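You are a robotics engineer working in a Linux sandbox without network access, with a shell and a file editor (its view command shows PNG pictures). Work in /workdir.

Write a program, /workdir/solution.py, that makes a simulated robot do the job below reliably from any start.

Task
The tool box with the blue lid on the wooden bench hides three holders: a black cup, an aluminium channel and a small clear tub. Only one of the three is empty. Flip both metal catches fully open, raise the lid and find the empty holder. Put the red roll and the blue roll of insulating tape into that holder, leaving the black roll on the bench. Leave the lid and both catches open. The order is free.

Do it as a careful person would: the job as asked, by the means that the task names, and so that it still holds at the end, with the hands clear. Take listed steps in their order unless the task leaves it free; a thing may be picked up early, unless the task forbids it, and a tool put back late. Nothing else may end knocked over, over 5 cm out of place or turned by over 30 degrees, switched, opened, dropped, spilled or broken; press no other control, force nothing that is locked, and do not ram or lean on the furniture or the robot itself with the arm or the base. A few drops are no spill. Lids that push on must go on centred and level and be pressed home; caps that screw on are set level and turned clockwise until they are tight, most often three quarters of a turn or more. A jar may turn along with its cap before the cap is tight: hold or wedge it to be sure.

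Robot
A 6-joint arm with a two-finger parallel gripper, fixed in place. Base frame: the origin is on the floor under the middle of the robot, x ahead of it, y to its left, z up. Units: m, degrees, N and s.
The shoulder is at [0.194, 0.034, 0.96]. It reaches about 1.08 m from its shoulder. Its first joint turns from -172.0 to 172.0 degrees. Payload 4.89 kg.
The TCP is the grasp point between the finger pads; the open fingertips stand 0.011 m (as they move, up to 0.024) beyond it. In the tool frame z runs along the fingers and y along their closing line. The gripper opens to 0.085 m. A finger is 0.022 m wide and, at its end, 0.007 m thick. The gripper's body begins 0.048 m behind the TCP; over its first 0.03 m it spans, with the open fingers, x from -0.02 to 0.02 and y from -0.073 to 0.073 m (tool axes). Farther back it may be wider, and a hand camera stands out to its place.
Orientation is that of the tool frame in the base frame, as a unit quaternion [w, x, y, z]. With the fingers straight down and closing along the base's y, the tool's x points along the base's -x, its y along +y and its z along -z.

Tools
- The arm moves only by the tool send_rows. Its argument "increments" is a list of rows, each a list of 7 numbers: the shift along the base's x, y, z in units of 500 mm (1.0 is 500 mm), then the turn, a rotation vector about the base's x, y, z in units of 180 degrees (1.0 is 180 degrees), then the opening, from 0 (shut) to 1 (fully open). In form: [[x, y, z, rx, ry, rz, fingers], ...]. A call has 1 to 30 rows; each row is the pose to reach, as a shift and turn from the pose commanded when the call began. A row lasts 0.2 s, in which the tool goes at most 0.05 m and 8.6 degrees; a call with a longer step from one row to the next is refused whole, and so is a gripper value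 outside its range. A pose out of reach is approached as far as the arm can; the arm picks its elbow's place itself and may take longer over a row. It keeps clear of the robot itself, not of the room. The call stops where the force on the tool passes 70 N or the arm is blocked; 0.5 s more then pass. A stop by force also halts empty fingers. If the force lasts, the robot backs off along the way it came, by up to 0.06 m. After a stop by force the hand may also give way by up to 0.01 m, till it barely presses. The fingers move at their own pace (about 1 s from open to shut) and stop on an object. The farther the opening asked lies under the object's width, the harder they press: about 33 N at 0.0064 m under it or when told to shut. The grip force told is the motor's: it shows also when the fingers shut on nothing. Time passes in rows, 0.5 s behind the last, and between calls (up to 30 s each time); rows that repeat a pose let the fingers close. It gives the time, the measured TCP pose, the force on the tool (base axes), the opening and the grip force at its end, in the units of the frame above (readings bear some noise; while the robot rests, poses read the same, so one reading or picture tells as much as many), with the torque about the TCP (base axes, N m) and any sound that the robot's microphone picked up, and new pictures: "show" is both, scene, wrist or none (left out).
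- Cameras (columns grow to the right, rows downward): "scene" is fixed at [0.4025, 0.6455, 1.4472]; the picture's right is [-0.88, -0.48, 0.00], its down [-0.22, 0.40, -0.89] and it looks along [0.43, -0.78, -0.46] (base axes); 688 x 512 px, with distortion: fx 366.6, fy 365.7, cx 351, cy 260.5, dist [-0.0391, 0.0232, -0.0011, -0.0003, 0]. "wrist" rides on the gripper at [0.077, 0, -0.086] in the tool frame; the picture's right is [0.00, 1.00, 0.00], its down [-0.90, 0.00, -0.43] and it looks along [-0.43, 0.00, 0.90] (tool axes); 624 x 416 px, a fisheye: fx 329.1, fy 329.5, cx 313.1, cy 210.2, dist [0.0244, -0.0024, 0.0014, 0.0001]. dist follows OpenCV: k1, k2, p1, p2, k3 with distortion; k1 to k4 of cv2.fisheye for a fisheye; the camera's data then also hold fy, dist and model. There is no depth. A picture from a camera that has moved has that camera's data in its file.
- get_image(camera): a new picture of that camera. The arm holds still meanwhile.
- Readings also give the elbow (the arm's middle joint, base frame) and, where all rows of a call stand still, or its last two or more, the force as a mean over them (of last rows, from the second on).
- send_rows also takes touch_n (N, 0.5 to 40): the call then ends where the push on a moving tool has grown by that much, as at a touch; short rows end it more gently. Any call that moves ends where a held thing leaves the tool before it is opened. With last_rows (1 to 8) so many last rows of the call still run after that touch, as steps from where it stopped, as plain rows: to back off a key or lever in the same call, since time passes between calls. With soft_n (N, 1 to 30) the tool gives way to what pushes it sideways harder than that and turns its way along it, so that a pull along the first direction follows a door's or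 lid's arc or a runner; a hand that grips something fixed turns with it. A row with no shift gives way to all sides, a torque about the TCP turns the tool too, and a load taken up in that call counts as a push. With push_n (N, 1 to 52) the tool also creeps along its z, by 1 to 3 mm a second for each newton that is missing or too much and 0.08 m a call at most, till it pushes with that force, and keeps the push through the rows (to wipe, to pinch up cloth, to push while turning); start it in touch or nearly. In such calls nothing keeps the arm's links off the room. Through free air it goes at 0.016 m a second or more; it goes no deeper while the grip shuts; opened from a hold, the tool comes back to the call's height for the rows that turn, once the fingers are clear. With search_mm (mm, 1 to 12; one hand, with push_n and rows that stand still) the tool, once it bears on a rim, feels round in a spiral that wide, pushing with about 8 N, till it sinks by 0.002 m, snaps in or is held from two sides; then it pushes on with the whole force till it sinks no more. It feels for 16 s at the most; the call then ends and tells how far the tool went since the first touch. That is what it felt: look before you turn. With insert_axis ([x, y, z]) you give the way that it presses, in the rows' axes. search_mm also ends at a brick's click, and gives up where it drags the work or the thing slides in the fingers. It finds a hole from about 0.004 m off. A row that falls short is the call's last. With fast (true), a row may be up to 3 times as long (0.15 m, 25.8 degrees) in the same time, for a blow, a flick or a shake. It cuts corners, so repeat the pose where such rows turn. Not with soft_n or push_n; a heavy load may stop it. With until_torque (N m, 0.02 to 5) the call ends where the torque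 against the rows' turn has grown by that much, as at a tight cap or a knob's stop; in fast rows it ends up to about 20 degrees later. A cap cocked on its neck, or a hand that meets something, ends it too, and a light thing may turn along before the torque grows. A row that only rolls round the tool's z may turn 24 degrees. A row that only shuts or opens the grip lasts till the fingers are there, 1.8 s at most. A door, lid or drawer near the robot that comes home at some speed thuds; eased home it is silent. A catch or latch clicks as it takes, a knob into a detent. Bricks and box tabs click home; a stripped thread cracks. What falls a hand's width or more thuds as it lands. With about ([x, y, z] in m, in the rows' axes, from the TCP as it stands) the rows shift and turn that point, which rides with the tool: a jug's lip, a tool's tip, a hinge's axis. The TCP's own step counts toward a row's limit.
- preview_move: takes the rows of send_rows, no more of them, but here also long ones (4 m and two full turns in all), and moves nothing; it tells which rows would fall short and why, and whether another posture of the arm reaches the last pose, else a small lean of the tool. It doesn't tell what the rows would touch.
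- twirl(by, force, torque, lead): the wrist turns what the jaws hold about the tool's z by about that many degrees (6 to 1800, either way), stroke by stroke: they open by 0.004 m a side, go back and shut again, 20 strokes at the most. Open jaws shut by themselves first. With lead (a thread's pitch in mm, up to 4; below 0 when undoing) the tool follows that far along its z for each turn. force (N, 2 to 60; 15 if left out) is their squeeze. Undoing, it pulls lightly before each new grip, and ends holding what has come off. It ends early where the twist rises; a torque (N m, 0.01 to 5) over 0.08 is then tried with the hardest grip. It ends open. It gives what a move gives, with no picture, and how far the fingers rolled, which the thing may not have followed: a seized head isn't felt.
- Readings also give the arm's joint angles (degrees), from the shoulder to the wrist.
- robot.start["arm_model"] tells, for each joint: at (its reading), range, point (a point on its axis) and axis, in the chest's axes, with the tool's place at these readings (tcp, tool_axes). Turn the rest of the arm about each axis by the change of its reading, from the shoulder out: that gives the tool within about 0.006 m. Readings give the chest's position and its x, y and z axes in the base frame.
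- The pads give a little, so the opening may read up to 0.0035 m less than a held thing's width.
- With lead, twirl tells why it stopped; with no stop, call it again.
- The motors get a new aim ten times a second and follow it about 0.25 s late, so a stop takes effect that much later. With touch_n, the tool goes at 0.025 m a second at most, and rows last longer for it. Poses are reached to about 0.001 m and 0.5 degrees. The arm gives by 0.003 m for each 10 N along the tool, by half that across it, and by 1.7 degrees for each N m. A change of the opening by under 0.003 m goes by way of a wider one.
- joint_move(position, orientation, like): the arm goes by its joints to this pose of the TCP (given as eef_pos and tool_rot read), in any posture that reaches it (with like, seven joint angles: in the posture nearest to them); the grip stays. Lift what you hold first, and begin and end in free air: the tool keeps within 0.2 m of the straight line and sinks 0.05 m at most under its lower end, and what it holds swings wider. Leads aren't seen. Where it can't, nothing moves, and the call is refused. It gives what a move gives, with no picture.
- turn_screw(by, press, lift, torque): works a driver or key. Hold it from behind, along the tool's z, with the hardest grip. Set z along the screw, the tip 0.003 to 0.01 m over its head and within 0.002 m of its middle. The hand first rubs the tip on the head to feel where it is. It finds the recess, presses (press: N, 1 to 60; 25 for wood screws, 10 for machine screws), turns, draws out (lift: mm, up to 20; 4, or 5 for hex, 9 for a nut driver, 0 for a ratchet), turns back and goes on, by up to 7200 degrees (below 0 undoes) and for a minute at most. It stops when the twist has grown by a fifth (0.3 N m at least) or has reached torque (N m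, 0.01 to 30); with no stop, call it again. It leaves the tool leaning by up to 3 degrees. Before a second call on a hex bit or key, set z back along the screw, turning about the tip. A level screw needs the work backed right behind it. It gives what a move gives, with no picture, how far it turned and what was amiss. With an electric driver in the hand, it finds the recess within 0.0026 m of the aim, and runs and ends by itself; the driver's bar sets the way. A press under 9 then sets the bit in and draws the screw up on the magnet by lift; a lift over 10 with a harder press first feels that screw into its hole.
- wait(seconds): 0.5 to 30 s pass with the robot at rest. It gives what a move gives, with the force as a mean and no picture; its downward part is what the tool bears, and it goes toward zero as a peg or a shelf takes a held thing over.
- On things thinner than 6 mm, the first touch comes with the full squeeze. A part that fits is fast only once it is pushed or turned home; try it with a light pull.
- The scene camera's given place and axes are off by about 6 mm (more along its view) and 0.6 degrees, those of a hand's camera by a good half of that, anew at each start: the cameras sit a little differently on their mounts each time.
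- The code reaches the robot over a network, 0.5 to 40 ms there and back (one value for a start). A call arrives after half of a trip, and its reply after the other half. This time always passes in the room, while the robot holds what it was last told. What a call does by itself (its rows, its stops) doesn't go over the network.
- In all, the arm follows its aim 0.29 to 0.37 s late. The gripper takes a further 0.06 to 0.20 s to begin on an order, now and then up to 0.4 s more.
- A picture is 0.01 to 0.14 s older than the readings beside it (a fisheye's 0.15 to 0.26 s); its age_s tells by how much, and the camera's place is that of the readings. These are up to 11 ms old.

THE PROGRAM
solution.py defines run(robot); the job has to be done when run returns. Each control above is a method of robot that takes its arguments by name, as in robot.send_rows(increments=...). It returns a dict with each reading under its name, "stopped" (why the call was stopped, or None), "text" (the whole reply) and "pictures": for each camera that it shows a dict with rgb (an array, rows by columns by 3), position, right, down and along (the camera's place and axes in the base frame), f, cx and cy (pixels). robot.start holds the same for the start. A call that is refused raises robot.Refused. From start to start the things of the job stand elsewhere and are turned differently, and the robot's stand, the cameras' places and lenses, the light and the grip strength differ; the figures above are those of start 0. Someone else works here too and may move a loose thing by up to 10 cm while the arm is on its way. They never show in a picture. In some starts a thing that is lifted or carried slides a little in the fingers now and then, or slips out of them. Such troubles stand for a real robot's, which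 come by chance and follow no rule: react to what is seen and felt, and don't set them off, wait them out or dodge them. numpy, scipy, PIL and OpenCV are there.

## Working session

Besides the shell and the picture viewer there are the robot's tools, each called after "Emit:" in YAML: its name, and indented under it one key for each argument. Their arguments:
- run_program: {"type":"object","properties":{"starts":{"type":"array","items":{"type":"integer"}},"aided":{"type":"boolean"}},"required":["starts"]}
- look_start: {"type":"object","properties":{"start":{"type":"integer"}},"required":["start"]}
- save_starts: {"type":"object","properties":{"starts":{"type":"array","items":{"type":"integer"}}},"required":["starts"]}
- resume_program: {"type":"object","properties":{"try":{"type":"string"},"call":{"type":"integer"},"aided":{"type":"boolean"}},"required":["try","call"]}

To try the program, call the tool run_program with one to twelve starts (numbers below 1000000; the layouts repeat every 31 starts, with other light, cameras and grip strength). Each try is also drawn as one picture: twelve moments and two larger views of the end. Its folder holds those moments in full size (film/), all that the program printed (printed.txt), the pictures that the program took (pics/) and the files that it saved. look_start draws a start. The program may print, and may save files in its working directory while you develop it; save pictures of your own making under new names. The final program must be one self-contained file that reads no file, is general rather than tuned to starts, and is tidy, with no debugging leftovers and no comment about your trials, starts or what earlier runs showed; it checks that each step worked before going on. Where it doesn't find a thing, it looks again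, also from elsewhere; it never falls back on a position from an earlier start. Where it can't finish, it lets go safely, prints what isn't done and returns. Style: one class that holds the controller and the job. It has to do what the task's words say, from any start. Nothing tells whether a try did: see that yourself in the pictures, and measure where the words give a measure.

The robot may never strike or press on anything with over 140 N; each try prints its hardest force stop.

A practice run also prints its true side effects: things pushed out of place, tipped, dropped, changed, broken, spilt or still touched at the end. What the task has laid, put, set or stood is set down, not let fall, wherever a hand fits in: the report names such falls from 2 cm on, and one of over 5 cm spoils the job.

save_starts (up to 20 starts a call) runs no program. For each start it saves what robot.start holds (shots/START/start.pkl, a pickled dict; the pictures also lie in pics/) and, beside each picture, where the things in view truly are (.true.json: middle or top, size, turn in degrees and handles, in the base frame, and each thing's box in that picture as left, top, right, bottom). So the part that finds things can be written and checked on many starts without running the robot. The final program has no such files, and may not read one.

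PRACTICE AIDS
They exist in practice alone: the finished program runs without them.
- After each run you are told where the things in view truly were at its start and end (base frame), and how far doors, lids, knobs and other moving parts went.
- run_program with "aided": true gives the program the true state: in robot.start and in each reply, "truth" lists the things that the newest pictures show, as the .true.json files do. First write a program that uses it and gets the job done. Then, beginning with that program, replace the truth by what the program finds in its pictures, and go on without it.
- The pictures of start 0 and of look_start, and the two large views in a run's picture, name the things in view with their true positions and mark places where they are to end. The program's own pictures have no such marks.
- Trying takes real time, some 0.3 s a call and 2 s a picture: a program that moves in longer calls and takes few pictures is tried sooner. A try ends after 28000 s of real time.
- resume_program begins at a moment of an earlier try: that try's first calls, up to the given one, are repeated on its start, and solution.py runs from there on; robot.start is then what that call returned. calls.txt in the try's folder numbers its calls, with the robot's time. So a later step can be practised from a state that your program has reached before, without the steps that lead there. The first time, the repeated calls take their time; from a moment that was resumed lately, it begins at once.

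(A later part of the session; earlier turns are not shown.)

```bash
cd /workdir && ls && cat mk.sh && wc -l src.py && cat dev/hook.py
```

```text
dev
last.sh
mk.sh
mont.py
pics
runs
shots
solution.py
src.py
start0
tab.py
v
#!/bin/bash
cd /workdir; cat src.py dev/hook.py > solution.py; python -c "import ast;ast.parse(open('solution.py').read())"
853 src.py


import pickle as _pk, time as _time, traceback as _tb
_log = open('log.txt', 'w')
def _L(*a): print(*a, file=_log, flush=True)
class _Rec:
    def __init__(s, r): s.r = r; s.start = r.start; s.Refused = r.Refused; s.rec = []; s.n = 0
    def _pack(s, rep):
        rep = dict(rep); rep['pictures'] = {k: dict(v, rgb=cv2.imencode('.png', v['rgb'])[1]) for k, v in (rep.get('pictures') or {}).items()}; return rep
    def send_rows(s, **kw):
        rep = s.r.send_rows(**kw); s.rec.append(('send_rows', kw, s._pack(rep))); s.n += 1; j = s.job
        loc = np.round(j.local(j.box, np.array(rep['eef_pos'])), 4).tolist() if j.box is not None else rep['eef_pos']
        extra = [l[:150] for l in rep['text'].split('\n') if not l.startswith(('clock', 'eef', 'tool_rot', 'contact', 'torque', 'finger', 'joint', 'elbow', 'chest', 'mean force'))]
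        _L('   ', s.n, 't%.0f' % rep['clock'], len(kw['increments']), 'rows', 'T%s' % kw['touch_n'] if 'touch_n' in kw else '', loc, 'F', rep['contact_force'], 'gap', rep['finger_gap'], 'q', rep['joint angles'][3], rep['joint angles'][6], extra or '')
        return rep
    def get_image(s, **kw):
        rep = s.r.get_image(**kw); s.rec.append(('get_image', kw, s._pack(rep))); s.n += 1; _L('   ', s.n, 'image'); j = s.job; s.rec[-1][2]['state'] = {k: getattr(j, k) for k in ('mount', 'bench', 'seen_bench', 'box', 'tub', 'lid_open', 'held', 'pos', 'rot', 'gap')}; return rep
def _fmt(x):
    if isinstance(x, dict): return '{...}' if 'rgb' in x else {k: _fmt(v) for k, v in x.items() if k in ('gap', 'pos', 'room', 'end', 'spin', 'axis')}
    if isinstance(x, (list, tuple)): return [_fmt(v) for v in x[:3]]
    if isinstance(x, np.ndarray): return np.round(x, 4).tolist() if x.size < 8 else x.shape
    return round(float(x), 4) if isinstance(x, (float, np.floating)) else x if isinstance(x, (str, int, type(None))) else '.'
def _wrap(name):
    f = getattr(ToolBoxJob, name)
    def g(self, *a, **k):
        if name in _ENTER: _L('>', name, _fmt(a))
        try: r = f(self, *a, **k)
        except Exception as e:
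            if name in _ENTER: _L('!', name, repr(e))
            raise
        if name not in _ENTER: _L('  =', name, _fmt(r), (_fmt(self.mount), _fmt(self.bench)) if name == 'calibrate' else len(self.clutter) if name == 'map_clutter' else '')
        return r
    setattr(ToolBoxJob, name, g)
_ENTER = 'find_box open_catch make_handy shift_roll raise_lid find_empty_holder stow finish recover pick set_down find_roll'.split()
for _n in _ENTER + 'spot_box fit_outline calibrate flat_roll tumbled_roll fit_roll map_clutter plan in_tub shows_open'.split():
    if hasattr(ToolBoxJob, _n): _wrap(_n)
def run(robot):
    r = _Rec(robot); r.job = ToolBoxJob(r)
    try: r.job.run()
    except Exception: _L(_tb.format_exc()); raise
    finally: _pk.dump((r._pack(robot.start), r.rec), open('rec.pkl', 'wb')); _L('cpu', _time.process_time())
```

```bash
cd /workdir && sed -n 1,420p src.py
```

```text
"""Open the tool box and put the red and the blue roll of tape into its empty holder."""

import itertools

import cv2
import numpy as np
from scipy import ndimage
from scipy.optimize import least_squares
from scipy.spatial.transform import Rotation

UP = np.array([0.0, 0.0, 1.0])


class ToolBoxJob:
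    """The controller and the job.

    Lengths are in m and angles in radians. The box's frame has its origin on the bench under
    the middle of the hinge; u runs from the catches to the hinge, v to the left and h up.
    A step that fails raises RuntimeError and is begun again with a fresh look.
    """

    ATTEMPTS = 6
    COLOURS = ("red", "blue")

    # The arm and the hand.
    TOOL_LENGTH, WRIST_LENGTH, SIDE_OFFSET, REACH = 0.242, 0.1, 0.134, 0.805
    SPIN_LIMIT = np.radians(171)
    FULL_GAP, FINGERTIP = 0.085, 0.024
    CAMERA, CAMERA_TILT = np.array([0.077, 0.0, -0.086]), np.radians(25.5)

    # The things. An outline is a half depth, a half length, a corner radius and a height.
    USUAL_BENCH = 0.85
    LID, MIDDLE = (0.086, 0.177, 0.015, 0.14), -0.0912
    BODY, LIP = (0.089, 0.179, 0.015, 0.094), (-0.18, 0.001)
    CATCH_V, CATCH_PIVOT, TAB_U = 0.101, (-0.182, 0.073), -0.199
    TAB_SHUT, TAB_OPEN = 0.1209, 0.0666
    TUB, TUB_FLOOR, TUB_SEAT = (0.045, 0.081, 0.02, 0.064), 0.008, 0.037
    ROLL_RADIUS, CORE_RADIUS, ROLL_HEIGHT = 0.031, 0.0208, 0.019

    # A roll is held by its wall, with one finger in its hole, across its outside, or, when it
    # stands on its edge, across its faces.
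    WALL_GRIP = dict(gap=0.017, opening=0.034, tip=0.024, offsets=(-0.022, 0.022), tilts=(5, 12))
    OUTER_GRIP = dict(gap=0.061, opening=0.08, tip=0.019, offsets=(0.0,), tilts=(5, 15, 25, 32, 39))
    FACE_GRIP = dict(gap=0.018, opening=0.032)

    def __init__(self, robot):
        self.robot = robot
        self.read(robot.start)
        self.shoulder = np.add(robot.start["chest position"], robot.start["arm_model"]["point"][0])
        self.opening = self.FULL_GAP
        self.mount = np.zeros(6)
        self.bench = self.seen_bench = self.USUAL_BENCH
        self.bench_felt = self.lid_open = False
        self.box = self.tub = self.held = self.wanted = None
        self.roll_side = -1
        self.rolls, self.last_seen, self.placed = {}, {}, set()
        self.clutter = np.empty((0, 3))

    # ---------------------------------------------------------------- geometry

    @staticmethod
    def unit(vector):
        return vector / np.linalg.norm(vector, axis=-1, keepdims=True)

    @staticmethod
    def heading(yaw):
        return np.array([np.cos(yaw), np.sin(yaw), 0.0])

    def circle(self, radius):
        return radius * np.array([self.heading(yaw) for yaw in np.radians(np.arange(0, 360, 15))])

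    def point(self, frame, u, v, h):
        """Base coordinates of points given in a frame (x, y, yaw) that lies on the bench."""
        flat = frame[0] + 1j * frame[1] + (np.asarray(u) + 1j * np.asarray(v)) * np.exp(1j * frame[2])
        return np.stack(np.broadcast_arrays(flat.real, flat.imag, self.bench + np.asarray(h)), -1)

    def local(self, frame, points):
        """The u, v and h of base points in a frame (x, y, yaw)."""
        flat = (points[..., 0] - frame[0] + 1j * (points[..., 1] - frame[1])) * np.exp(-1j * frame[2])
        return flat.real, flat.imag, points[..., 2] - self.bench

    def orientation(self, yaw, tilt):
        """Fingers down, the camera's side of the hand facing yaw and raised by tilt."""
        x = self.heading(yaw) * np.cos(tilt) + UP * np.sin(tilt)
        z = self.heading(yaw) * np.sin(tilt) - UP * np.cos(tilt)
        return np.column_stack([x, np.cross(z, x), z])

    def roll_axes(self, axis):
        """A frame whose z is a roll's axis."""
        return Rotation.align_vectors([axis], [UP])[0].as_matrix()

    def bearing(self, pos):
        return np.arctan2(*(pos - self.shoulder)[1::-1])

    def arm(self, pos, z):
        """How far the arm is stretched, and the tool's x with the last joint at zero."""
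        wrist = pos - self.TOOL_LENGTH * z - self.shoulder
        turn = np.arctan2(wrist[1], wrist[0]) - np.arcsin(min(1, self.SIDE_OFFSET / np.hypot(*wrist[:2])))
        side = self.heading(turn + np.pi / 2)
        ahead = self.unit(np.cross(z, side))
        return np.linalg.norm(wrist - self.WRIST_LENGTH * ahead - self.SIDE_OFFSET * side), -ahead

    def spin(self, pos, rot):
        """The angle of the last joint at a pose."""
        zero = self.arm(pos, rot[:, 2])[1]
        return np.arctan2(rot[:, 0] @ np.cross(rot[:, 2], zero), rot[:, 0] @ zero)

    def spun(self, pos, z, spin):
        """The orientation with the fingers along z and the last joint at spin."""
        zero = self.arm(pos, z)[1]
        x = zero * np.cos(spin) + np.cross(z, zero) * np.sin(spin)
        return np.column_stack([x, np.cross(z, x), z])

    def reaches(self, pos, rot):
        return self.arm(pos, rot[:, 2])[0] < self.REACH

    def within_reach(self, pos, rot):
        inward = -self.heading(self.bearing(pos))
        return next((p for p in pos + np.arange(0, 0.6, 0.01)[:, None] * inward if self.reaches(p, rot)), pos)

    # ---------------------------------------------------------------- motion

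    def read(self, reply):
        self.pos = np.array(reply["eef_pos"])
        self.rot = Rotation.from_quat(np.roll(reply["tool_rot"], -1)).as_matrix()
        self.gap = reply["finger_gap"]

    def interpolate(self, route, step):
        """Short steps along a route of poses; the last joint never crosses its end stop."""
        poses = []
        for (p, a), (q, b) in zip(route, route[1:]):
            first, last = self.spin(p, a), self.spin(q, b)
            length = np.linalg.norm(q - p)
            turn = np.arccos(np.clip(a[:, 2] @ b[:, 2], -1, 1)) + abs(last - first) + 2 * length
            count = int(max(length / step, turn / np.radians(7.5))) + 1
            for t in np.arange(1, count + 1) / count:
                pos = p + t * (q - p)
                z = self.unit(a[:, 2] + t * (b[:, 2] - a[:, 2]))
                poses.append((pos, self.spun(pos, z, first + t * (last - first))))
        return poses

    def send(self, poses, **options):
        """Run one row for each pose; tell whether the call was stopped."""
        rows = [[*((pos - self.pos) / 0.5), *(Rotation.from_matrix(rot @ self.rot.T).as_rotvec() / np.pi),
                 self.opening / self.FULL_GAP] for pos, rot in poses]
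        reply = self.robot.send_rows(increments=np.array(rows).tolist(), **options)
        self.read(reply)
        if self.held and self.gap < self.held["gap"] - 0.008:
            self.last_seen[self.wanted], self.held = self.pos, None
            raise RuntimeError("the roll slipped out of the fingers")
        return bool(reply["stopped"])

    def follow(self, route, step=0.045, **options):
        poses = self.interpolate([(self.pos, self.rot), *route], step)
        poses += poses[-1:] * (0 if options else 2)
        calls = np.array_split(np.arange(len(poses)), -(-len(poses) // 24))
        return any(self.send([poses[i] for i in call], **options) for call in calls)

    def move(self, *points, step=0.045):
        """Go through points without turning the hand."""
        if self.follow([(p, self.rot) for p in points], step):
            raise RuntimeError("the hand was stopped on its way")

    def feel(self, *points, force=3, step=0.004):
        """Go slowly through points; tell whether the hand stopped at a touch."""
        return self.follow([(p, self.rot) for p in points], step, touch_n=force)

    def trace(self, shifts):
        """Go through small shifts (u, h) from where the hand is, one row for each."""
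        if self.send([(self.pos + u * self.heading(self.box[2]) + h * UP, self.rot) for u, h in shifts]):
            raise RuntimeError("the hand was stopped on its way")

    def set_fingers(self, opening):
        if opening != self.opening:
            self.opening = opening
            self.send([(self.pos, self.rot)] * 3)

    def route(self, start, goal, cloud):
        """The lowest route between two poses that keeps clear of a cloud of points."""
        enough = min(0.02, *(self.clearance(*end, cloud, self.gap, self.held) for end in (start, goal))) - 0.002
        options = []
        for level in min(start[0][2], goal[0][2]) + np.array([0, 0.03, 0.06, 0.085, 0.11, 0.15, 0.2, 0.26, 0.33]):
            route = [(self.within_reach(np.r_[pos[:2], level], rot), rot) for pos, rot in (start, goal) if pos[2] < level]
            route.append(goal)
            room = min(self.clearance(*pose, cloud, self.gap, self.held) for pose in self.interpolate([start, *route], 0.02))
            if room >= enough:
                return route
            options.append((room, route))
        return max(options, key=lambda option: option[0])[1]

    def travel(self, *goals):
        """Go through poses, keeping clear of all that is known."""
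        cloud, route = self.obstacles(self.lid_open), [(self.pos, self.rot)]
        for goal in goals:
            route += self.route(route[-1], goal, cloud)
        if self.follow(route[1:]):
            raise RuntimeError("the hand was stopped on its way")

    # ---------------------------------------------------------------- free space

    def obstacles(self, lid_open, without=None):
        """Points that fill the tool box, the clutter and the rolls that lie on the bench."""
        tops = [self.clutter]
        if self.box is not None:
            for shape in [self.BODY] if lid_open else [self.BODY, self.LID]:
                u, v = self.outline(shape)[0].T
                tops.append(self.point(self.box, self.MIDDLE + u, v, shape[3]))
            if lid_open:
                u, v = np.meshgrid(np.linspace(0, 0.12, 13), np.linspace(-0.177, 0.177, 31))
                tops.append(self.point(self.box, u, v, np.minimum(self.BODY[3] + 3.7 * u, 0.275)))
            else:
                u, v = np.meshgrid(np.linspace(-0.07, 0.07, 11), np.linspace(-0.16, 0.16, 25))
                handle = (abs(u) < 0.015) & (abs(v) < 0.085)
                tops.append(self.point(self.box, self.MIDDLE + u, v, np.where(handle, 0.185, 0.152)))
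        if self.tub is not None:
            tops.append(self.point(self.tub, *self.outline(self.TUB)[0].T, self.TUB[3]))
        for colour, (centre, axis) in self.rolls.items():
            if colour != without:
                tops.append(centre + (self.circle(self.ROLL_RADIUS) + self.ROLL_HEIGHT / 2 * UP) @ self.roll_axes(axis).T)
        tops = np.concatenate([top.reshape(-1, 3) for top in tops])
        cloud = (tops[:, None] - np.arange(0, 0.28, 0.02)[:, None] * UP).reshape(-1, 3)
        return cloud[cloud[:, 2] > self.bench]

    def clearance(self, pos, rot, cloud, gap, held=None):
        """The least distance from the hand, and a roll that it holds, to a cloud of points."""
        # The middle (x, y, z) and the half sizes of each block, and the radius of its edges along z.
        blocks = [(0, 0, 0.006, 0.011, 0.008 + gap / 2, 0.018, 0),
                  (0, 0, -0.02, 0.018, 0.043 + 0.36 * gap, 0.012, 0.004),
                  (0, 0, -0.055, 0.019, 0.062 + 0.13 * gap, 0.025, 0.004),
                  (0.0215, 0, -0.096, 0.0785, 0.016, 0.024, 0.004),
                  (0, 0, -0.136, 0.039, 0.039, 0.064, 0.039),
                  (0, 0, -0.25, 0.055, 0.055, 0.08, 0.055)]
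        if held:
            size = self.ROLL_RADIUS * np.sqrt(1 - held["axis"] ** 2) + self.ROLL_HEIGHT / 2 * abs(held["axis"])
            blocks.append((*held["centre"], *size, min(size[:2])))
        middles, sizes, radii = np.split(np.array(blocks), [3, 6], axis=1)
        near = (cloud[np.linalg.norm(cloud - pos, axis=1) < 0.25] - pos) @ rot
        beyond = abs(near[:, None] - middles) - sizes
        flat = beyond[..., :2] + radii
        across = np.linalg.norm(np.maximum(flat, 0), axis=2) + np.minimum(flat.max(2), 0) - radii[:, 0]
        beyond = np.stack([across, beyond[..., 2]], axis=2)
        return (np.linalg.norm(np.maximum(beyond, 0), axis=2) + np.minimum(beyond.max(2), 0)).min(initial=0.1)

    # ---------------------------------------------------------------- cameras

    def photo(self):
        """A wrist picture, with a mask of the part that the fingers leave free."""
        view = dict(self.robot.get_image(camera="wrist")["pictures"]["wrist"])
        tips = np.array([[0.014, side * (self.gap / 2 - 0.004), 0.016] for side in (-1, 1)])
        (left, row), (right, _) = self.project(view, self.pos + tips @ self.rot.T).astype(int)
        view["free"] = np.zeros(view["rgb"].shape[:2], np.float32)
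        view["free"][4:row - 8, 4:-4] = 1
        view["free"][4:int(0.85 * len(view["rgb"])), left + 8:right - 8] = 1
        if self.held:
            roll = np.r_[self.circle(0.036) + 0.012 * UP, self.circle(0.036) - 0.012 * UP] + self.held["centre"]
            patch = cv2.convexHull(self.project(view, self.pos + roll @ self.rot.T).astype(np.int32))
            cv2.fillConvexPoly(view["free"], patch, 0)
        return view

    def look(self, eye, lean, spin):
        """Take a picture from eye, or from as near to it as the arm reaches."""
        z = self.orientation(self.bearing(eye), lean)[:, 2]
        pos = eye - self.spun(eye, z, spin) @ self.CAMERA
        pos = self.within_reach(pos, self.spun(pos, z, spin))
        self.travel((pos, self.spun(pos, z, spin)))
        return self.photo()

    def look_at(self, target, shift=(0, 0)):
        """Picture a place from above. The hand stays over the front of the bench."""
        self.set_fingers(self.FULL_GAP)
        u, v, _ = self.local(self.box, target)
        eye = self.point(self.box, min(u - 0.06, -0.04) + shift[0], v + shift[1], 0.42)
        lean = np.arctan2((target - eye) @ self.heading(self.bearing(eye)), 0.42) + self.CAMERA_TILT - np.radians(8)
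        return self.look(eye, lean, np.radians(165))

    def look_around(self, target):
        return [self.look_at(target, 0.09 * self.heading(yaw)) for yaw in np.radians([36, 108, 180, 252, 324])]

    def camera(self, view, mount=None):
        """The camera's place and axes, corrected for the way it sits on its mount."""
        mount = self.mount if mount is None else mount
        axes = np.array([view["right"], view["down"], view["along"]])
        place = view["position"] + mount[:3] @ axes + (self.bench - self.seen_bench) * UP
        return place, Rotation.from_rotvec(mount[3:]).as_matrix().T @ axes

    def project(self, view, points):
        """Pixels of base points in a fisheye picture."""
        place, axes = self.camera(view)
        seen = (points - place) @ axes.T
        radius = np.hypot(seen[..., 0], seen[..., 1]) + 1e-9
        angle = np.arctan2(radius, seen[..., 2])
        scale = angle * np.polyval([*view["dist"][::-1], 1], angle ** 2) / radius
        return (seen[..., :2] * scale[..., None] * (view["f"], view["fy"]) + (view["cx"], view["cy"])).astype(np.float32)

    def rays(self, view, pixels):
        """Unit rays through pixels, in the camera's own axes."""
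        lens = np.array([[view["f"], 0, view["cx"]], [0, view["fy"], view["cy"]], [0, 0, 1]])
        model = cv2.fisheye if view["model"] == "fisheye" else cv2
        flat = model.undistortPoints(np.array(pixels, float).reshape(-1, 1, 2), lens, np.array(view["dist"], float))
        return self.unit(np.column_stack([flat[:, 0], np.ones(len(flat))]))

    def on_level(self, view, pixels, height):
        """Where the rays through pixels meet the plane at a height over the bench."""
        place, axes = self.camera(view)
        rays = self.rays(view, pixels) @ axes
        return place + rays * ((self.bench + height - place[2]) / np.minimum(rays[:, 2:], -1e-3))

    def calibrate(self, views):
        """Find the camera's mount and the bench's height from features that the views share."""
        sift, features, pairs = cv2.SIFT_create(1200, contrastThreshold=0.015), [], []
        for view in views:
            keys, codes = sift.detectAndCompute(cv2.cvtColor(view["rgb"], cv2.COLOR_RGB2GRAY),
                                                view["free"].astype(np.uint8))
            if len(keys) > 10:
                features.append((view, self.rays(view, np.array([key.pt for key in keys]) - 0.25), codes))
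        for (one, rays1, codes1), (two, rays2, codes2) in itertools.combinations(features, 2):
            matches = [(a.queryIdx, a.trainIdx) for a, b in cv2.BFMatcher().knnMatch(codes1, codes2, k=2)
                       if a.distance < 0.7 * b.distance]
            if matches:
                first, second = np.transpose(matches)
                pairs.append((one, rays1[first], two, rays2[second]))

        def meet(mount):
            """For each match: by how many pixels its rays miss, at what height and parallax."""
            found = [np.empty((3, 0))]
            for one, rays1, two, rays2 in pairs:
                (p, axes1), (q, axes2) = self.camera(one, mount), self.camera(two, mount)
                a, b = rays1 @ axes1, rays2 @ axes2
                normal1, normal2, across = np.cross(q - p, a), np.cross(q - p, b), np.cross(a, b)
                miss = one["f"] * (normal1 * b).sum(1) / np.sqrt((normal1 ** 2 + normal2 ** 2).sum(1) + 1e-12)
                parallax = np.linalg.norm(across, axis=1) + 1e-9
                found.append([miss, p[2] + a[:, 2] * (normal2 * across).sum(1) / parallax ** 2, parallax])
            return np.concatenate(found, axis=1)

        mount = np.zeros(6)
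        likely = abs(meet(mount)[0]) < 10
        if likely.sum() < 100:
            raise RuntimeError("the pictures share too few features")
        for spread in (3, 0.5):
            mount = least_squares(lambda m: np.r_[meet(m)[0][likely], 100 * m], mount,
                                  loss="cauchy", f_scale=spread, x_scale=0.01).x
        miss, heights, parallax = meet(mount)
        heights = heights[(abs(miss) < 1) & (parallax > 0.15)]
        commonest = heights[(abs(heights[:, None] - heights) < 0.002).sum(1).argmax()]
        self.mount = mount
        self.bench = self.seen_bench = np.median(heights[abs(heights - commonest) < 0.004])

    # ---------------------------------------------------------------- seeing things

    @staticmethod
    def tint(view, colour):
        """How blue or red each pixel is, whatever its brightness."""
        r, g, b = cv2.GaussianBlur(view["rgb"].astype(np.float32), (0, 0), 0.8).transpose(2, 0, 1)
        if colour == "blue":
            return np.minimum((b - r) / (b + r + 20), 1.6 * (b - g) / (b + g + 20))
        return (r - g - 0.8 * np.maximum(g - b, 0) - np.maximum(b - g, 0)) / (r + g + 20)

    @staticmethod
    def brightness(view):
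        return np.log(view["rgb"].astype(np.float32) + 15).mean(2)

    @staticmethod
    def outline(shape):
        """Points round a rectangle with rounded corners, and their outward normals."""
        a, b, radius = shape[0] - shape[2], shape[1] - shape[2], shape[2]
        half = [((u, b), np.pi / 2) for u in np.arange(-a, a, 0.006)]
        half += [((a, v), 0) for v in np.arange(-b, b, 0.006)]
        half += [((a, side * b), side * turn) for side in (-1, 1) for turn in np.radians([20, 45, 70])]
        normals = np.array([(np.cos(turn), np.sin(turn)) for _, turn in half])
        points = np.array([core for core, _ in half]) + radius * normals
        return np.r_[points, -points], np.r_[normals, -normals]

    def fit_outline(self, view, image, shape, guess, span):
        """The frame near guess at which the image falls most across an outline, and a score."""
        points, normals = self.outline(shape)
        size = int(1000 * (shape[1] + span + 0.06))
        grid = np.arange(-size, size) / 1000
        pixels = self.project(view, self.point((*guess[:2], 0), *np.meshgrid(grid, grid), shape[3]))
        top = cv2.remap(np.dstack([image * view["free"], view["free"]]), pixels, None, cv2.INTER_LINEAR)
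        steps = np.array(list(itertools.product(np.linspace(-1, 1, 21), repeat=3))) * (1, 1, 3)
        best = np.array([0, 0, guess[2]])
        while span > 0.001:
            width = max(0.0025, span / 10)
            frames, smooth, sides = best + steps * span, cv2.GaussianBlur(top, (0, 0), 500 * width), []
            for edge in (points - width * normals, points + width * normals):
                cells = 1000 * self.point(frames.T[..., None], *edge.T, 0)[..., :2] + size
                sides.append(cv2.remap(smooth, cells.astype(np.float32), None, cv2.INTER_LINEAR))
            values, free = np.moveaxis(sides, -1, 0)
            inner, outer = values / np.maximum(free, 0.5)
            seen = free.min(0) > 0.5
            scores = (np.tanh(inner - outer) * seen).sum(1) / np.maximum(seen.sum(1), 0.4 * len(points))
            best, span = frames[scores.argmax()], span / 4
        return best + (*guess[:2], 0), scores.max()

    def spot_box(self, view):
        """A rough frame for the box from the largest blue patch within reach, or None."""
        count, labels, stats, _ = cv2.connectedComponentsWithStats((self.tint(view, "blue") > 0.14).astype(np.uint8))
        for label in 1 + np.argsort(-stats[1:, cv2.CC_STAT_AREA])[:6]:
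            patch = self.on_level(view, np.argwhere(labels == label)[:, ::-1], self.LID[3])
            middle, (width, length), turn = cv2.minAreaRect(patch[:, :2].astype(np.float32))
            ahead = self.heading(np.radians(turn + 90 * (width > length)))
            away = np.array([*middle, self.shoulder[2]]) - self.shoulder
            if 0.25 < max(width, length) < 0.6 and np.linalg.norm(away) < 1.1:
                ahead *= np.sign(ahead @ away)
                return np.array([*(middle - self.MIDDLE * ahead[:2]), np.arctan2(ahead[1], ahead[0])])
        return None

    def fit_box(self, view):
        """Find the box's frame from the outline of its shut lid, or of its dark body when open."""
        guess = [*self.point(self.box, self.MIDDLE, 0, 0)[:2], self.box[2]]
        if self.lid_open:
            middle, score = self.fit_outline(view, -self.brightness(view) / 0.5, self.BODY, guess, 0.12)
        else:
            middle, score = self.fit_outline(view, self.tint(view, "blue") / 0.3, self.LID, guess, 0.12)
        if score < 0.45:
            raise RuntimeError("the tool box is not in sight")
        self.box = np.array([*self.point(middle, -self.MIDDLE, 0, 0)[:2], middle[2]])

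    def fit_tub(self, view, guess, span):
        """The tub's frame from the outline of its pale rim, and a score."""
```

```bash
cd /workdir && sed -n 420,853p src.py
```

```text
        """The tub's frame from the outline of its pale rim, and a score."""
        return self.fit_outline(view, self.brightness(view) / 0.5, self.TUB, guess, span)

    def ring(self, view, colour, level):
        """The centre of a roll that lies flat at a level over the bench, from its hole; or None."""
        tint = self.tint(view, colour)
        for threshold in (0.1, 0.06, 0.18):
            contours, nesting = cv2.findContours((tint > threshold).astype(np.uint8), cv2.RETR_CCOMP,
                                                 cv2.CHAIN_APPROX_NONE)
            for index, contour in enumerate(contours):
                if nesting[0, index, 3] >= 0 and len(contour) > 25:
                    edge = self.on_level(view, contour, level + self.ROLL_HEIGHT)[:, :2]
                    centre = np.linalg.lstsq(np.c_[2 * edge, np.ones(len(edge))], (edge ** 2).sum(1), rcond=None)[0][:2]
                    radii = np.linalg.norm(edge - centre, axis=1)
                    if abs(radii.mean() - self.CORE_RADIUS) < 0.003 and radii.std() < 0.0013:
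                        return np.array([*centre, self.bench + level + self.ROLL_HEIGHT / 2])
        return None

    def flat_roll(self, views, colour):
        """The centre and axis of a roll that lies flat on the bench, as the views agree; or None."""
        found = [centre for centre in (self.ring(view, colour, 0) for view in views) if centre is not None]
        if len(found) < 2 or np.sort(np.linalg.norm(found - np.median(found, axis=0), axis=1))[-1 - len(found) // 4] > 0.002:
            return None
        return np.median(found, axis=0), UP

    def tumbled_roll(self, views, colour, near):
        """The centre and axis of a roll in any pose, from the shapes of its colour; or None."""
        steps = np.arange(-0.25, 0.25, 0.006)
        grid = self.point((*near[:2], 0), *np.meshgrid(steps, steps, np.arange(0.004, 0.11, 0.006))).reshape(len(steps), -1, 3)
        marks = []
        for view in views:
            _, labels, stats, _ = cv2.connectedComponentsWithStats((self.tint(view, colour) > 0.11).astype(np.uint8))
            small = stats[labels, cv2.CC_STAT_AREA] < 6000
            marks.append(view["free"] * np.where(labels == 0, -1, small).astype(np.float32))
        votes = sum(cv2.remap(mark, self.project(view, grid), None, cv2.INTER_NEAREST) for view, mark in zip(views, marks))
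        labels, _ = ndimage.label(ndimage.binary_dilation(votes.reshape(len(steps), len(steps), -1) >= 3))
        sizes = np.bincount(labels.ravel())[1:]
        fits = [self.fit_roll(views, marks, grid.reshape(-1, 3)[labels.ravel() == label].mean(0))
                for label in 1 + np.argsort(-sizes)[:4] if sizes[label - 1] > 60]
        score, centre, axis = max(fits, key=lambda fit: fit[0], default=(0, None, None))
        return (centre, axis) if score > 0.6 else None

    def fit_roll(self, views, marks, guess):
        """Fit a roll's shape to pixels marked 1 (its colour) or -1 (not); give a score and its pose."""
        eyes, rays, values = [], [], []
        for view, mark in zip(views, marks):
            place, axes = self.camera(view)
            pixels = 2 * np.argwhere(mark[::2, ::2])
            directions = self.rays(view, pixels[:, ::-1]) @ axes
            close = np.linalg.norm(np.cross(guess - place, directions), axis=1) < 0.05
            eyes += [place - guess] * close.sum()
            rays.append(directions[close])
            values.append(mark[tuple(pixels[close].T)])
        eyes, rays, values = np.array(eyes), np.concatenate(rays), np.concatenate(values)
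        eyes = (eyes - rays * (eyes * rays).sum(1, keepdims=True)).astype(np.float32)
        rays, weights = rays.astype(np.float32), np.where(values > 0, 1, -0.5) / max((values > 0).sum(), 1)

        def scores(poses):
            centres, axes = poses[:, :3].astype(np.float32), self.unit(poses[:, 3:]).astype(np.float32)
            slope, over = axes @ rays.T + 1e-6, axes @ eyes.T - (axes * centres).sum(1, keepdims=True)
            a, b = 1.000001 - slope ** 2, -centres @ rays.T - over * slope
            c = (eyes ** 2).sum(1) - 2 * centres @ eyes.T + (centres ** 2).sum(1, keepdims=True) - over ** 2
            enter, leave = (-over / slope + side * self.ROLL_HEIGHT / 2 / abs(slope) for side in (-1, 1))
            nearest = np.clip(-b / a, enter, leave)
            hit = (a * nearest + 2 * b) * nearest + c < self.ROLL_RADIUS ** 2
            return (hit & ((a * enter + 2 * b) * enter + c > self.CORE_RADIUS ** 2)) @ weights

        noise = np.random.default_rng(0)
        poses = noise.normal(size=(1200, 6)) * np.repeat([0.008, 1], 3)
        for spread in 0.85 ** np.arange(18):
            poses[:, 3:] = self.unit(poses[:, 3:]) * np.where(poses[:, 5:] < 0, -1, 1)
            best = poses[np.argsort(-scores(poses))[:20]]
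            poses = np.r_[best, np.repeat(best, 10, axis=0) + spread * noise.normal(size=(200, 6)) * np.repeat([0.005, 0.2], 3)]
        return scores(best[:1])[0], guess + best[0, :3], best[0, 3:]

    def relief(self, views, centre, half, heights):
        """Points at which edges in all views agree: the edges of things that stand there."""
        count = round(half / 0.008)
        coarse = (np.arange(count + 2) - 0.5) * 0.016 - half
        images = [np.dstack([self.brightness(view), view["free"]]) for view in views]
        scores = []
        for height in heights:
            plane = self.point((*centre[:2], 0), *np.meshgrid(coarse, coarse), height)
            total = squares = seen = 0
            for view, image in zip(views, images):
                pixels = cv2.resize(self.project(view, plane), None, fx=8, fy=8)[8:-8, 8:-8]
                grey, free = cv2.split(cv2.remap(image, pixels, None, cv2.INTER_LINEAR))
                free = cv2.erode((free > 0.99).astype(np.float32), np.ones((7, 7)))
                edges = free * np.tanh(10 * (cv2.GaussianBlur(grey, (0, 0), 0.7) - cv2.GaussianBlur(grey, (0, 0), 1.8)))
                total, squares, seen = total + edges, squares + edges ** 2, seen + free
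            shared = cv2.GaussianBlur((total ** 2 - squares) / np.maximum(seen * (seen - 1), 1), (0, 0), 2)
            power = cv2.GaussianBlur(squares / np.maximum(seen, 1), (0, 0), 2)
            scores.append(shared / (power + 0.01) * (seen >= 4))
        scores = np.array(scores)[:, 1::2, 1::2]
        rows, columns = np.nonzero(scores.max(0) > 0.55)
        return self.point((*centre[:2], 0), 0.004 * columns + 0.003 - half, 0.004 * rows + 0.003 - half,
                          heights[scores.argmax(0)[rows, columns]])

    def map_clutter(self, views, centre):
        """Renew what is known to stand round a place, apart from the box, the tub and the rolls."""
        points = self.relief(views, centre, 0.28, np.arange(0, 0.2, 0.004))
        u, v, h = self.local(self.box, points)
        within = np.maximum(abs(u - self.MIDDLE) - self.BODY[0], abs(v) - self.BODY[1])
        keep = within > 0.02
        if self.tub is not None:
            across, along, _ = self.local(self.tub, points)
            keep |= (within < -0.025) & (h < 0.08) & ((abs(across) > self.TUB[0] + 0.01) | (abs(along) > self.TUB[1] + 0.01))
        points = np.r_[self.clutter[np.linalg.norm((self.clutter - centre)[:, :2], axis=1) > 0.18], points[keep & (h > 0.01)]]
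        for middle, axis in self.rolls.values():
            offsets = (points - middle) @ self.roll_axes(axis)
            points = points[(np.hypot(*offsets[:, :2].T) > self.ROLL_RADIUS + 0.014) | (abs(offsets[:, 2]) > 0.024)]
        self.clutter = points

    def find_roll(self, colour):
        """Look round the place where a roll was last seen, then all round the box."""
        side = self.roll_side
        targets = [self.point(self.box, u, v, 0) for u, v in ((0, 0.35 * side), (-0.07, 0), (-0.08, 0.55 * side), (0, -0.35 * side))]
        for target in [self.last_seen[colour], *targets] if colour in self.last_seen else targets:
            for _ in range(2):
                views = self.look_around(target)
                roll = self.flat_roll(views, colour) or self.tumbled_roll(views, colour, target)
                if not roll:
                    break
                distance, target = np.linalg.norm((roll[0] - target)[:2]), roll[0]
                if distance < 0.12:
                    self.rolls[colour], self.last_seen[colour] = roll, target
                    self.map_clutter(views, target)
                    return
        raise RuntimeError(f"the {colour} roll is not in sight")

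    # ---------------------------------------------------------------- the box

    def look_at_box(self):
        self.set_fingers(self.FULL_GAP)
        return self.look(self.point(self.box, self.MIDDLE - 0.02, 0, 0.45), np.radians(22), np.radians(165))

    def find_box(self):
        """Find the box, and calibrate the wrist camera on pictures of it and of the bench beside it."""
        self.box = self.spot_box(self.robot.get_image(camera="scene")["pictures"]["scene"])
        for yaw in np.radians([0, 35, 70, -35, -70]):
            if self.box is None:
                eye = self.shoulder + 0.55 * self.heading(yaw) + 0.35 * UP
                self.box = self.spot_box(self.look(eye, np.radians(45), np.radians(165)))
        if self.box is None:
            raise RuntimeError("the tool box is not in sight")
        views = [self.look(self.point(self.box, u, v, 0.43), np.radians(lean), np.radians(spin))
                 for u, v, lean, spin in ((-0.25, 0, -5, 0), (-0.16, 0.08, 10, 80))]
        views.append(self.look_at_box())
        self.fit_box(views[-1])
        beside = self.look_around(self.point(self.box, -0.03, 0.34 * self.roll_side, 0))
        self.calibrate(views + beside)
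        self.fit_box(views[-1])
        for colour in self.COLOURS:
            roll = self.flat_roll(beside, colour)
            if roll:
                self.last_seen[colour] = roll[0]

    def catch_arc(self, degrees, along, out):
        """The u and h of a point on a catch's lever, turned outward by an angle."""
        sin, cos = np.sin(np.radians(degrees)), np.cos(np.radians(degrees))
        return self.CATCH_PIVOT + np.array([-along * sin - out * cos, along * cos - out * sin])

    def open_catch(self, side):
        """Press the catch's tab outward, then press the lever down to its end stop."""
        def at(u, h):
            return self.point(self.box, u, side * self.CATCH_V, h + self.FINGERTIP)

        self.fit_box(self.look_at_box())
        self.set_fingers(0)
        self.travel((at(self.TAB_U, 0.19), self.orientation(self.box[2] + np.pi, 0)))
        if self.feel(at(self.TAB_U, self.TAB_SHUT - 0.012)):
            error = self.pos[2] - at(0, self.TAB_SHUT)[2]
            if error > 0.01:
                raise RuntimeError("the fingers met something above the catch")
            if not self.bench_felt:
                self.bench, self.bench_felt = self.bench + error, True
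            self.trace([self.catch_arc(turn, 0.047, 0.006) - self.catch_arc(0, 0.047, 0.006) - (0, 0.002 * (1 - turn / 70))
                        for turn in (0, 4, 8, 12, 16, 20, 25, 30, 35, 40, 45, 50)])
        u, _, h = self.local(self.box, self.pos - self.FINGERTIP * UP)
        self.move(at(u - 0.005, h + 0.006), at(u - 0.005, self.TAB_SHUT), at(-0.22, self.TAB_SHUT), step=0.01)
        touched = self.feel(*(at(*(self.catch_arc(turn, 0.049, -0.004) - (0.002, 0)))
                              for turn in (50, 60, 70, 80, 90, 100, 112)), force=5)
        error = self.pos[2] - at(0, self.TAB_OPEN)[2]
        self.move(at(-0.235, 0.17))
        if not touched or abs(error) > 0.003:
            raise RuntimeError("the catch did not reach its end stop")

    def raise_lid(self):
        """Hook a fingertip under the lid's lip and swing the lid over its top point."""
        def at(u, h):
            return self.point(self.box, u, 0, h) - rot @ (-0.011, 0, self.FINGERTIP)

        def lip(degrees):
            return Rotation.from_euler("z", -degrees, degrees=True).apply((*self.LIP, 0))[:2]

        self.fit_box(self.look_at_box())
        self.set_fingers(0)
        rot = self.orientation(self.box[2] + np.pi, np.radians(-65))
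        self.travel((self.point(self.box, -0.25, 0, 0.2), rot))
        self.move(at(-0.22, 0.15))
        if self.feel(at(-0.2, 0.087)) or not self.feel(at(-0.17, 0.087), force=2, step=0.002):
            raise RuntimeError("the box's front is not where it was seen")
        self.trace([(-0.001, 0)] + [lip(turn) - lip(0) + (-0.001, 0.008) for turn in (0, 1, 2, *range(4, 62, 3))])
        self.trace([lip(turn) - lip(61) for turn in range(62, 86)])
        self.lid_open = True
        self.move(self.pos - 0.1 * self.heading(self.box[2]) + 0.05 * UP)
        if not self.shows_open(self.look_at_box()):
            self.lid_open = False
            raise RuntimeError("the lid did not stay open")

    def shows_open(self, view):
        """Whether the lid's blue lies behind the hinge and not over the box."""
        blue = (self.tint(view, "blue") > 0.14).astype(np.float32)
        u, v = np.meshgrid(np.linspace(-0.05, 0.05, 12), np.linspace(-0.15, 0.15, 30))
        over, behind = (cv2.remap(blue, self.project(view, self.point(self.box, u + shift, v, 0.1)), None,
                                  cv2.INTER_LINEAR).mean() for shift in (-0.11, 0.07))
        return over < 0.25 and behind > 0.5

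    def find_tub(self, view):
        tub, score = self.fit_tub(view, [*self.point(self.box, self.MIDDLE, 0, 0)[:2], self.box[2]], 0.1)
        if score < 0.5:
            raise RuntimeError("the tub is not in sight")
        self.tub = tub

    def look_inside(self):
        view = self.look_at_box()
        self.fit_box(view)
        self.find_tub(view)
        return view

    def find_empty_holder(self):
        """Only one holder is empty, so it is the tub if nothing stands out from the tub's floor."""
        self.look_inside()
        views = self.look_around(self.point(self.tub, 0.02, 0, 0))
        u, v, _ = self.local(self.tub, self.relief(views, self.tub, 0.096, np.arange(self.TUB_FLOOR, 0.08, 0.003)))
        if ((abs(u) < self.TUB[0] - 0.027) & (abs(v) < self.TUB[1] - 0.03)).sum() > 15:
            raise RuntimeError("the tub is not empty, and the hand cannot set a roll into the cup or the channel")

    # ---------------------------------------------------------------- the rolls

    def holds(self, *grips):
        """Ways to hold a roll: the hand's axes in the roll's frame, and the roll's centre and axis in the hand's."""
        found = []
        for grip in grips:
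            if grip is self.FACE_GRIP:
                for side in (-1, 1):
                    axes = self.orientation(0, 0) @ Rotation.from_euler("x", side * np.pi / 2).as_matrix()
                    found.append(dict(grip, axes=axes, axis=axes[2], centre=np.array([0, 0, 0.035])))
                continue
            for offset, tilt in itertools.product(grip["offsets"], np.radians(grip["tilts"])):
                axes = self.orientation(0, tilt)
                over_centre = 0.004 + 0.011 * np.sin(tilt) + 0.008 * np.cos(tilt) - self.ROLL_HEIGHT / 2
                centre = (0, offset, grip["tip"] - 0.008) - over_centre * axes[2]
                found.append(dict(grip, axes=axes, axis=axes[2], centre=centre))
        return found

    def plan(self, roll, holds, cloud, room):
        """The best pose in which to hold a roll with at least some room round the hand, or None."""
        options = []
        for hold, turn in itertools.product(holds, self.box[2] + np.radians(np.arange(0, 360, 15))):
            rot = self.roll_axes(roll[1]) @ Rotation.from_euler("z", turn).as_matrix() @ hold["axes"]
            pos = roll[0] - rot @ hold["centre"]
            way = [pos, pos + 0.035 * UP, pos - 0.05 * rot[:, 2], pos - 0.1 * rot[:, 2]]
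            spin = self.spin(pos, rot)
            if (rot[2, 2] < -0.65 and abs(spin) < self.SPIN_LIMIT and all(self.reaches(p, rot) for p in way)
                    and pos[2] + 0.019 * rot[2, 2] > self.bench + 0.003):
                free = min(self.clearance(p, rot, cloud, hold["opening"]) for p in way)
                merit = min(free, 0.018) - 0.002 * abs(spin - hold.get("spin", spin)) - 0.01 * rot[2, 2]
                options += [dict(hold, pos=pos, rot=rot, room=free, merit=merit)] * (free > room)
        return max(options, key=lambda option: option["merit"], default=None)

    def pick(self, colour, plan):
        """Take a last look at a roll from close by and grip it."""
        pos, rot = plan["pos"], plan["rot"]
        self.travel((pos - 0.1 * rot[:, 2], rot))
        self.set_fingers(plan["opening"])
        centre, axis = self.rolls.pop(colour)
        if axis is UP:
            seen = self.ring(self.photo(), colour, centre[2] - self.bench - self.ROLL_HEIGHT / 2)
            if seen is None or np.linalg.norm(seen - centre) > 0.008:
                raise RuntimeError(f"the {colour} roll is no longer where it was seen")
            pos = pos + seen - centre
            self.move(pos - 0.04 * rot[:, 2])
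        if self.feel(pos, force=3 if axis is UP else 6) and np.linalg.norm(self.pos - pos) > 0.005:
            raise RuntimeError("the fingers met something on their way down")
        self.set_fingers(0)
        if abs(self.gap - plan["gap"]) > 0.005:
            raise RuntimeError("the fingers did not close on the roll")
        self.held = dict(plan, pos=self.pos)

    def set_down(self, pos):
        """Lower the held roll until it rests at about pos, let go of it and withdraw."""
        if not self.feel(pos - 0.012 * UP) or self.pos[2] - pos[2] > 0.018:
            raise RuntimeError("the roll did not come to rest where it should")
        self.release()

    def release(self):
        self.last_seen[self.wanted], self.held = self.pos + self.rot @ self.held["centre"], None
        self.set_fingers(min(self.gap + (0.016 if self.gap > 0.04 else 0.006), self.FULL_GAP))
        self.move(self.pos - 0.04 * self.rot[:, 2], step=0.01)
        self.move(self.within_reach(self.pos - 0.07 * self.rot[:, 2], self.rot))

    def shift_roll(self, colour):
        """Lay a roll flat on a free part of the bench from which it can be taken by its wall."""
        area = self.point(self.box, -0.06, 0.37 * self.roll_side, 0)
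        self.map_clutter(self.look_around(area), area)
        plan = self.plan(self.rolls[colour], self.holds(self.OUTER_GRIP, self.WALL_GRIP, self.FACE_GRIP),
                         self.obstacles(self.lid_open, colour), -0.008)
        if not plan:
            raise RuntimeError(f"the hand has no room at the {colour} roll")
        # A roll held across its faces is set down leaning far over, so that it tips flat.
        lean = np.radians(45 if abs(plan["axis"][1]) > 0.5 else 0)
        height = self.ROLL_RADIUS * np.sin(lean) + self.ROLL_HEIGHT / 2 * np.cos(lean)
        cloud = self.obstacles(True, colour)
        spots = self.point(self.box, *np.meshgrid(np.arange(-0.14, 0.05, 0.045), self.roll_side * np.arange(0.28, 0.47, 0.045)), 0)
        spots = sorted(spots.reshape(-1, 3), key=lambda spot: 0.05 * np.linalg.norm(spot - plan["pos"])
                       - np.linalg.norm((cloud - spot)[:, :2], axis=1).min(initial=0.09))
        hold = dict(plan, spin=self.spin(plan["pos"], plan["rot"]))
        for spot in spots:
            axis = UP * np.cos(lean) + self.heading(self.box[2]) * np.sin(lean)
            down = self.plan((spot + height * UP, axis), [hold], cloud, 0.015)
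            if down and self.plan((spot + self.ROLL_HEIGHT / 2 * UP, UP), self.holds(self.WALL_GRIP), cloud, 0.015):
                self.pick(colour, plan)
                self.travel((self.pos + 0.035 * UP, self.rot), (down["pos"] + 0.035 * UP, down["rot"]))
                self.set_down(down["pos"])
                self.find_roll(colour)
                return
        raise RuntimeError(f"there is no free place for the {colour} roll")

    def make_handy(self, colour):
        """See to it that a roll can be taken by its wall while the lid is open."""
        self.wanted = colour
        if colour not in self.rolls:
            self.find_roll(colour)
        if not self.plan(self.rolls[colour], self.holds(self.WALL_GRIP), self.obstacles(True, colour), 0.004):
            self.shift_roll(colour)

    def seat(self, hold, end):
        """The pose that puts a roll, held by its wall, at one end of the tub."""
        centre = self.point(self.tub, 0, end * self.TUB_SEAT, self.TUB_FLOOR + self.ROLL_HEIGHT / 2)
        rot = Rotation.from_euler("z", self.tub[2] + np.pi * (hold["centre"][1] * end > 0)).as_matrix() @ hold["axes"]
        pos = centre - rot @ hold["centre"]
        rot = self.spun(pos, rot[:, 2], np.clip(self.spin(pos, rot), -self.SPIN_LIMIT, self.SPIN_LIMIT))
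        return centre - rot @ hold["centre"], rot

    def in_tub(self, view, colour):
        """The centre of a roll if the view shows it lying in the tub, else None."""
        centre = self.ring(view, colour, self.TUB_FLOOR)
        if centre is None or (np.abs(self.local(self.tub, centre)[:2]) > np.subtract(self.TUB[:2], 0.025)).any():
            return None
        return centre

    def stow(self, colour):
        """Carry a roll to a free end of the tub and set it down there."""
        self.make_handy(colour)
        ends = [-np.sign(self.local(self.tub, self.rolls[other][0])[1]) for other in self.placed] or [-1, 1]
        holds = [dict(hold, end=end, spin=self.spin(*self.seat(hold, end)))
                 for hold in self.holds(self.WALL_GRIP) for end in ends]
        plan = self.plan(self.rolls[colour], holds, self.obstacles(True, colour), 0.004)
        if not plan:
            raise RuntimeError(f"the hand has no room at the {colour} roll")
        self.pick(colour, plan)
        pos, rot = self.seat(plan, plan["end"])
        way = [(self.pos + 0.035 * UP, self.rot), (pos + 0.11 * UP, rot)]
        _, v, h = self.local(self.box, way[0][0])
        beside = self.point(self.box, self.MIDDLE - 0.02, np.sign(v) * 0.27, h), rot
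        if abs(v) > 0.3 and self.clearance(*beside, self.obstacles(True), self.gap, self.held) > 0.01:
            way.insert(1, beside)
        self.travel(*way)
        tub, score = self.fit_tub(self.photo(), self.tub, 0.005)
        if score < 0.35:
            raise RuntimeError("the tub is no longer where it was seen")
        self.move(pos + 0.07 * UP)
        self.set_down(pos)
        centre = self.in_tub(self.look_inside(), colour)
        if centre is None:
            raise RuntimeError(f"the {colour} roll is not lying in the tub")
        self.rolls[colour] = centre, UP
        self.placed.add(colour)

    # ---------------------------------------------------------------- the job

    def recover(self):
        """Put back a roll that is still held, take the hand away and look at the open box anew."""
        self.rolls.pop(self.wanted, None)
        if self.held:
            self.travel((self.pos + 0.04 * UP, self.rot), (self.held["pos"] + 0.035 * UP, self.held["rot"]))
            self.feel(self.held["pos"] - 0.012 * UP)
            self.release()
        else:
            if self.opening == 0 and self.gap > 0.003:
                self.set_fingers(min(self.gap + 0.01, self.FULL_GAP))
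            self.move(self.within_reach(self.pos - 0.08 * self.rot[:, 2], self.rot))
        if self.tub is not None:
            self.look_inside()

    def attempt(self, name, step):
        for _ in range(self.ATTEMPTS):
            try:
                step()
                return True
            except (RuntimeError, self.robot.Refused) as trouble:
                print(f"Trying to {name}: {trouble}.")
            try:
                self.recover()
            except (RuntimeError, self.robot.Refused) as trouble:
                print(f"Backing away: {trouble}.")
        return False

    def finish(self):
        view = self.look_inside()
        if not self.shows_open(view) or any(self.in_tub(view, colour) is None for colour in self.COLOURS):
            raise RuntimeError("the open box does not show both rolls in the tub")

    def run(self):
        steps = [("find the tool box", self.find_box),
                 ("open the right catch", lambda: self.open_catch(-1)),
                 ("open the left catch", lambda: self.open_catch(1)),
                 ("get the red roll within easy reach", lambda: self.make_handy("red")),
                 ("get the blue roll within easy reach", lambda: self.make_handy("blue")),
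                 ("raise the lid", self.raise_lid),
                 ("find the empty holder", self.find_empty_holder),
                 ("put the red roll into the tub", lambda: self.stow("red")),
                 ("put the blue roll into the tub", lambda: self.stow("blue")),
                 ("check the result", self.finish)]
        for done, (name, step) in enumerate(steps):
            if not self.attempt(name, step):
                print("Not done:", "; ".join(name for name, _ in steps[done:]) + ".")
                return
        print("Both rolls lie in the tub; the lid and both catches are open.")


def run(robot):
    ToolBoxJob(robot).run()
```

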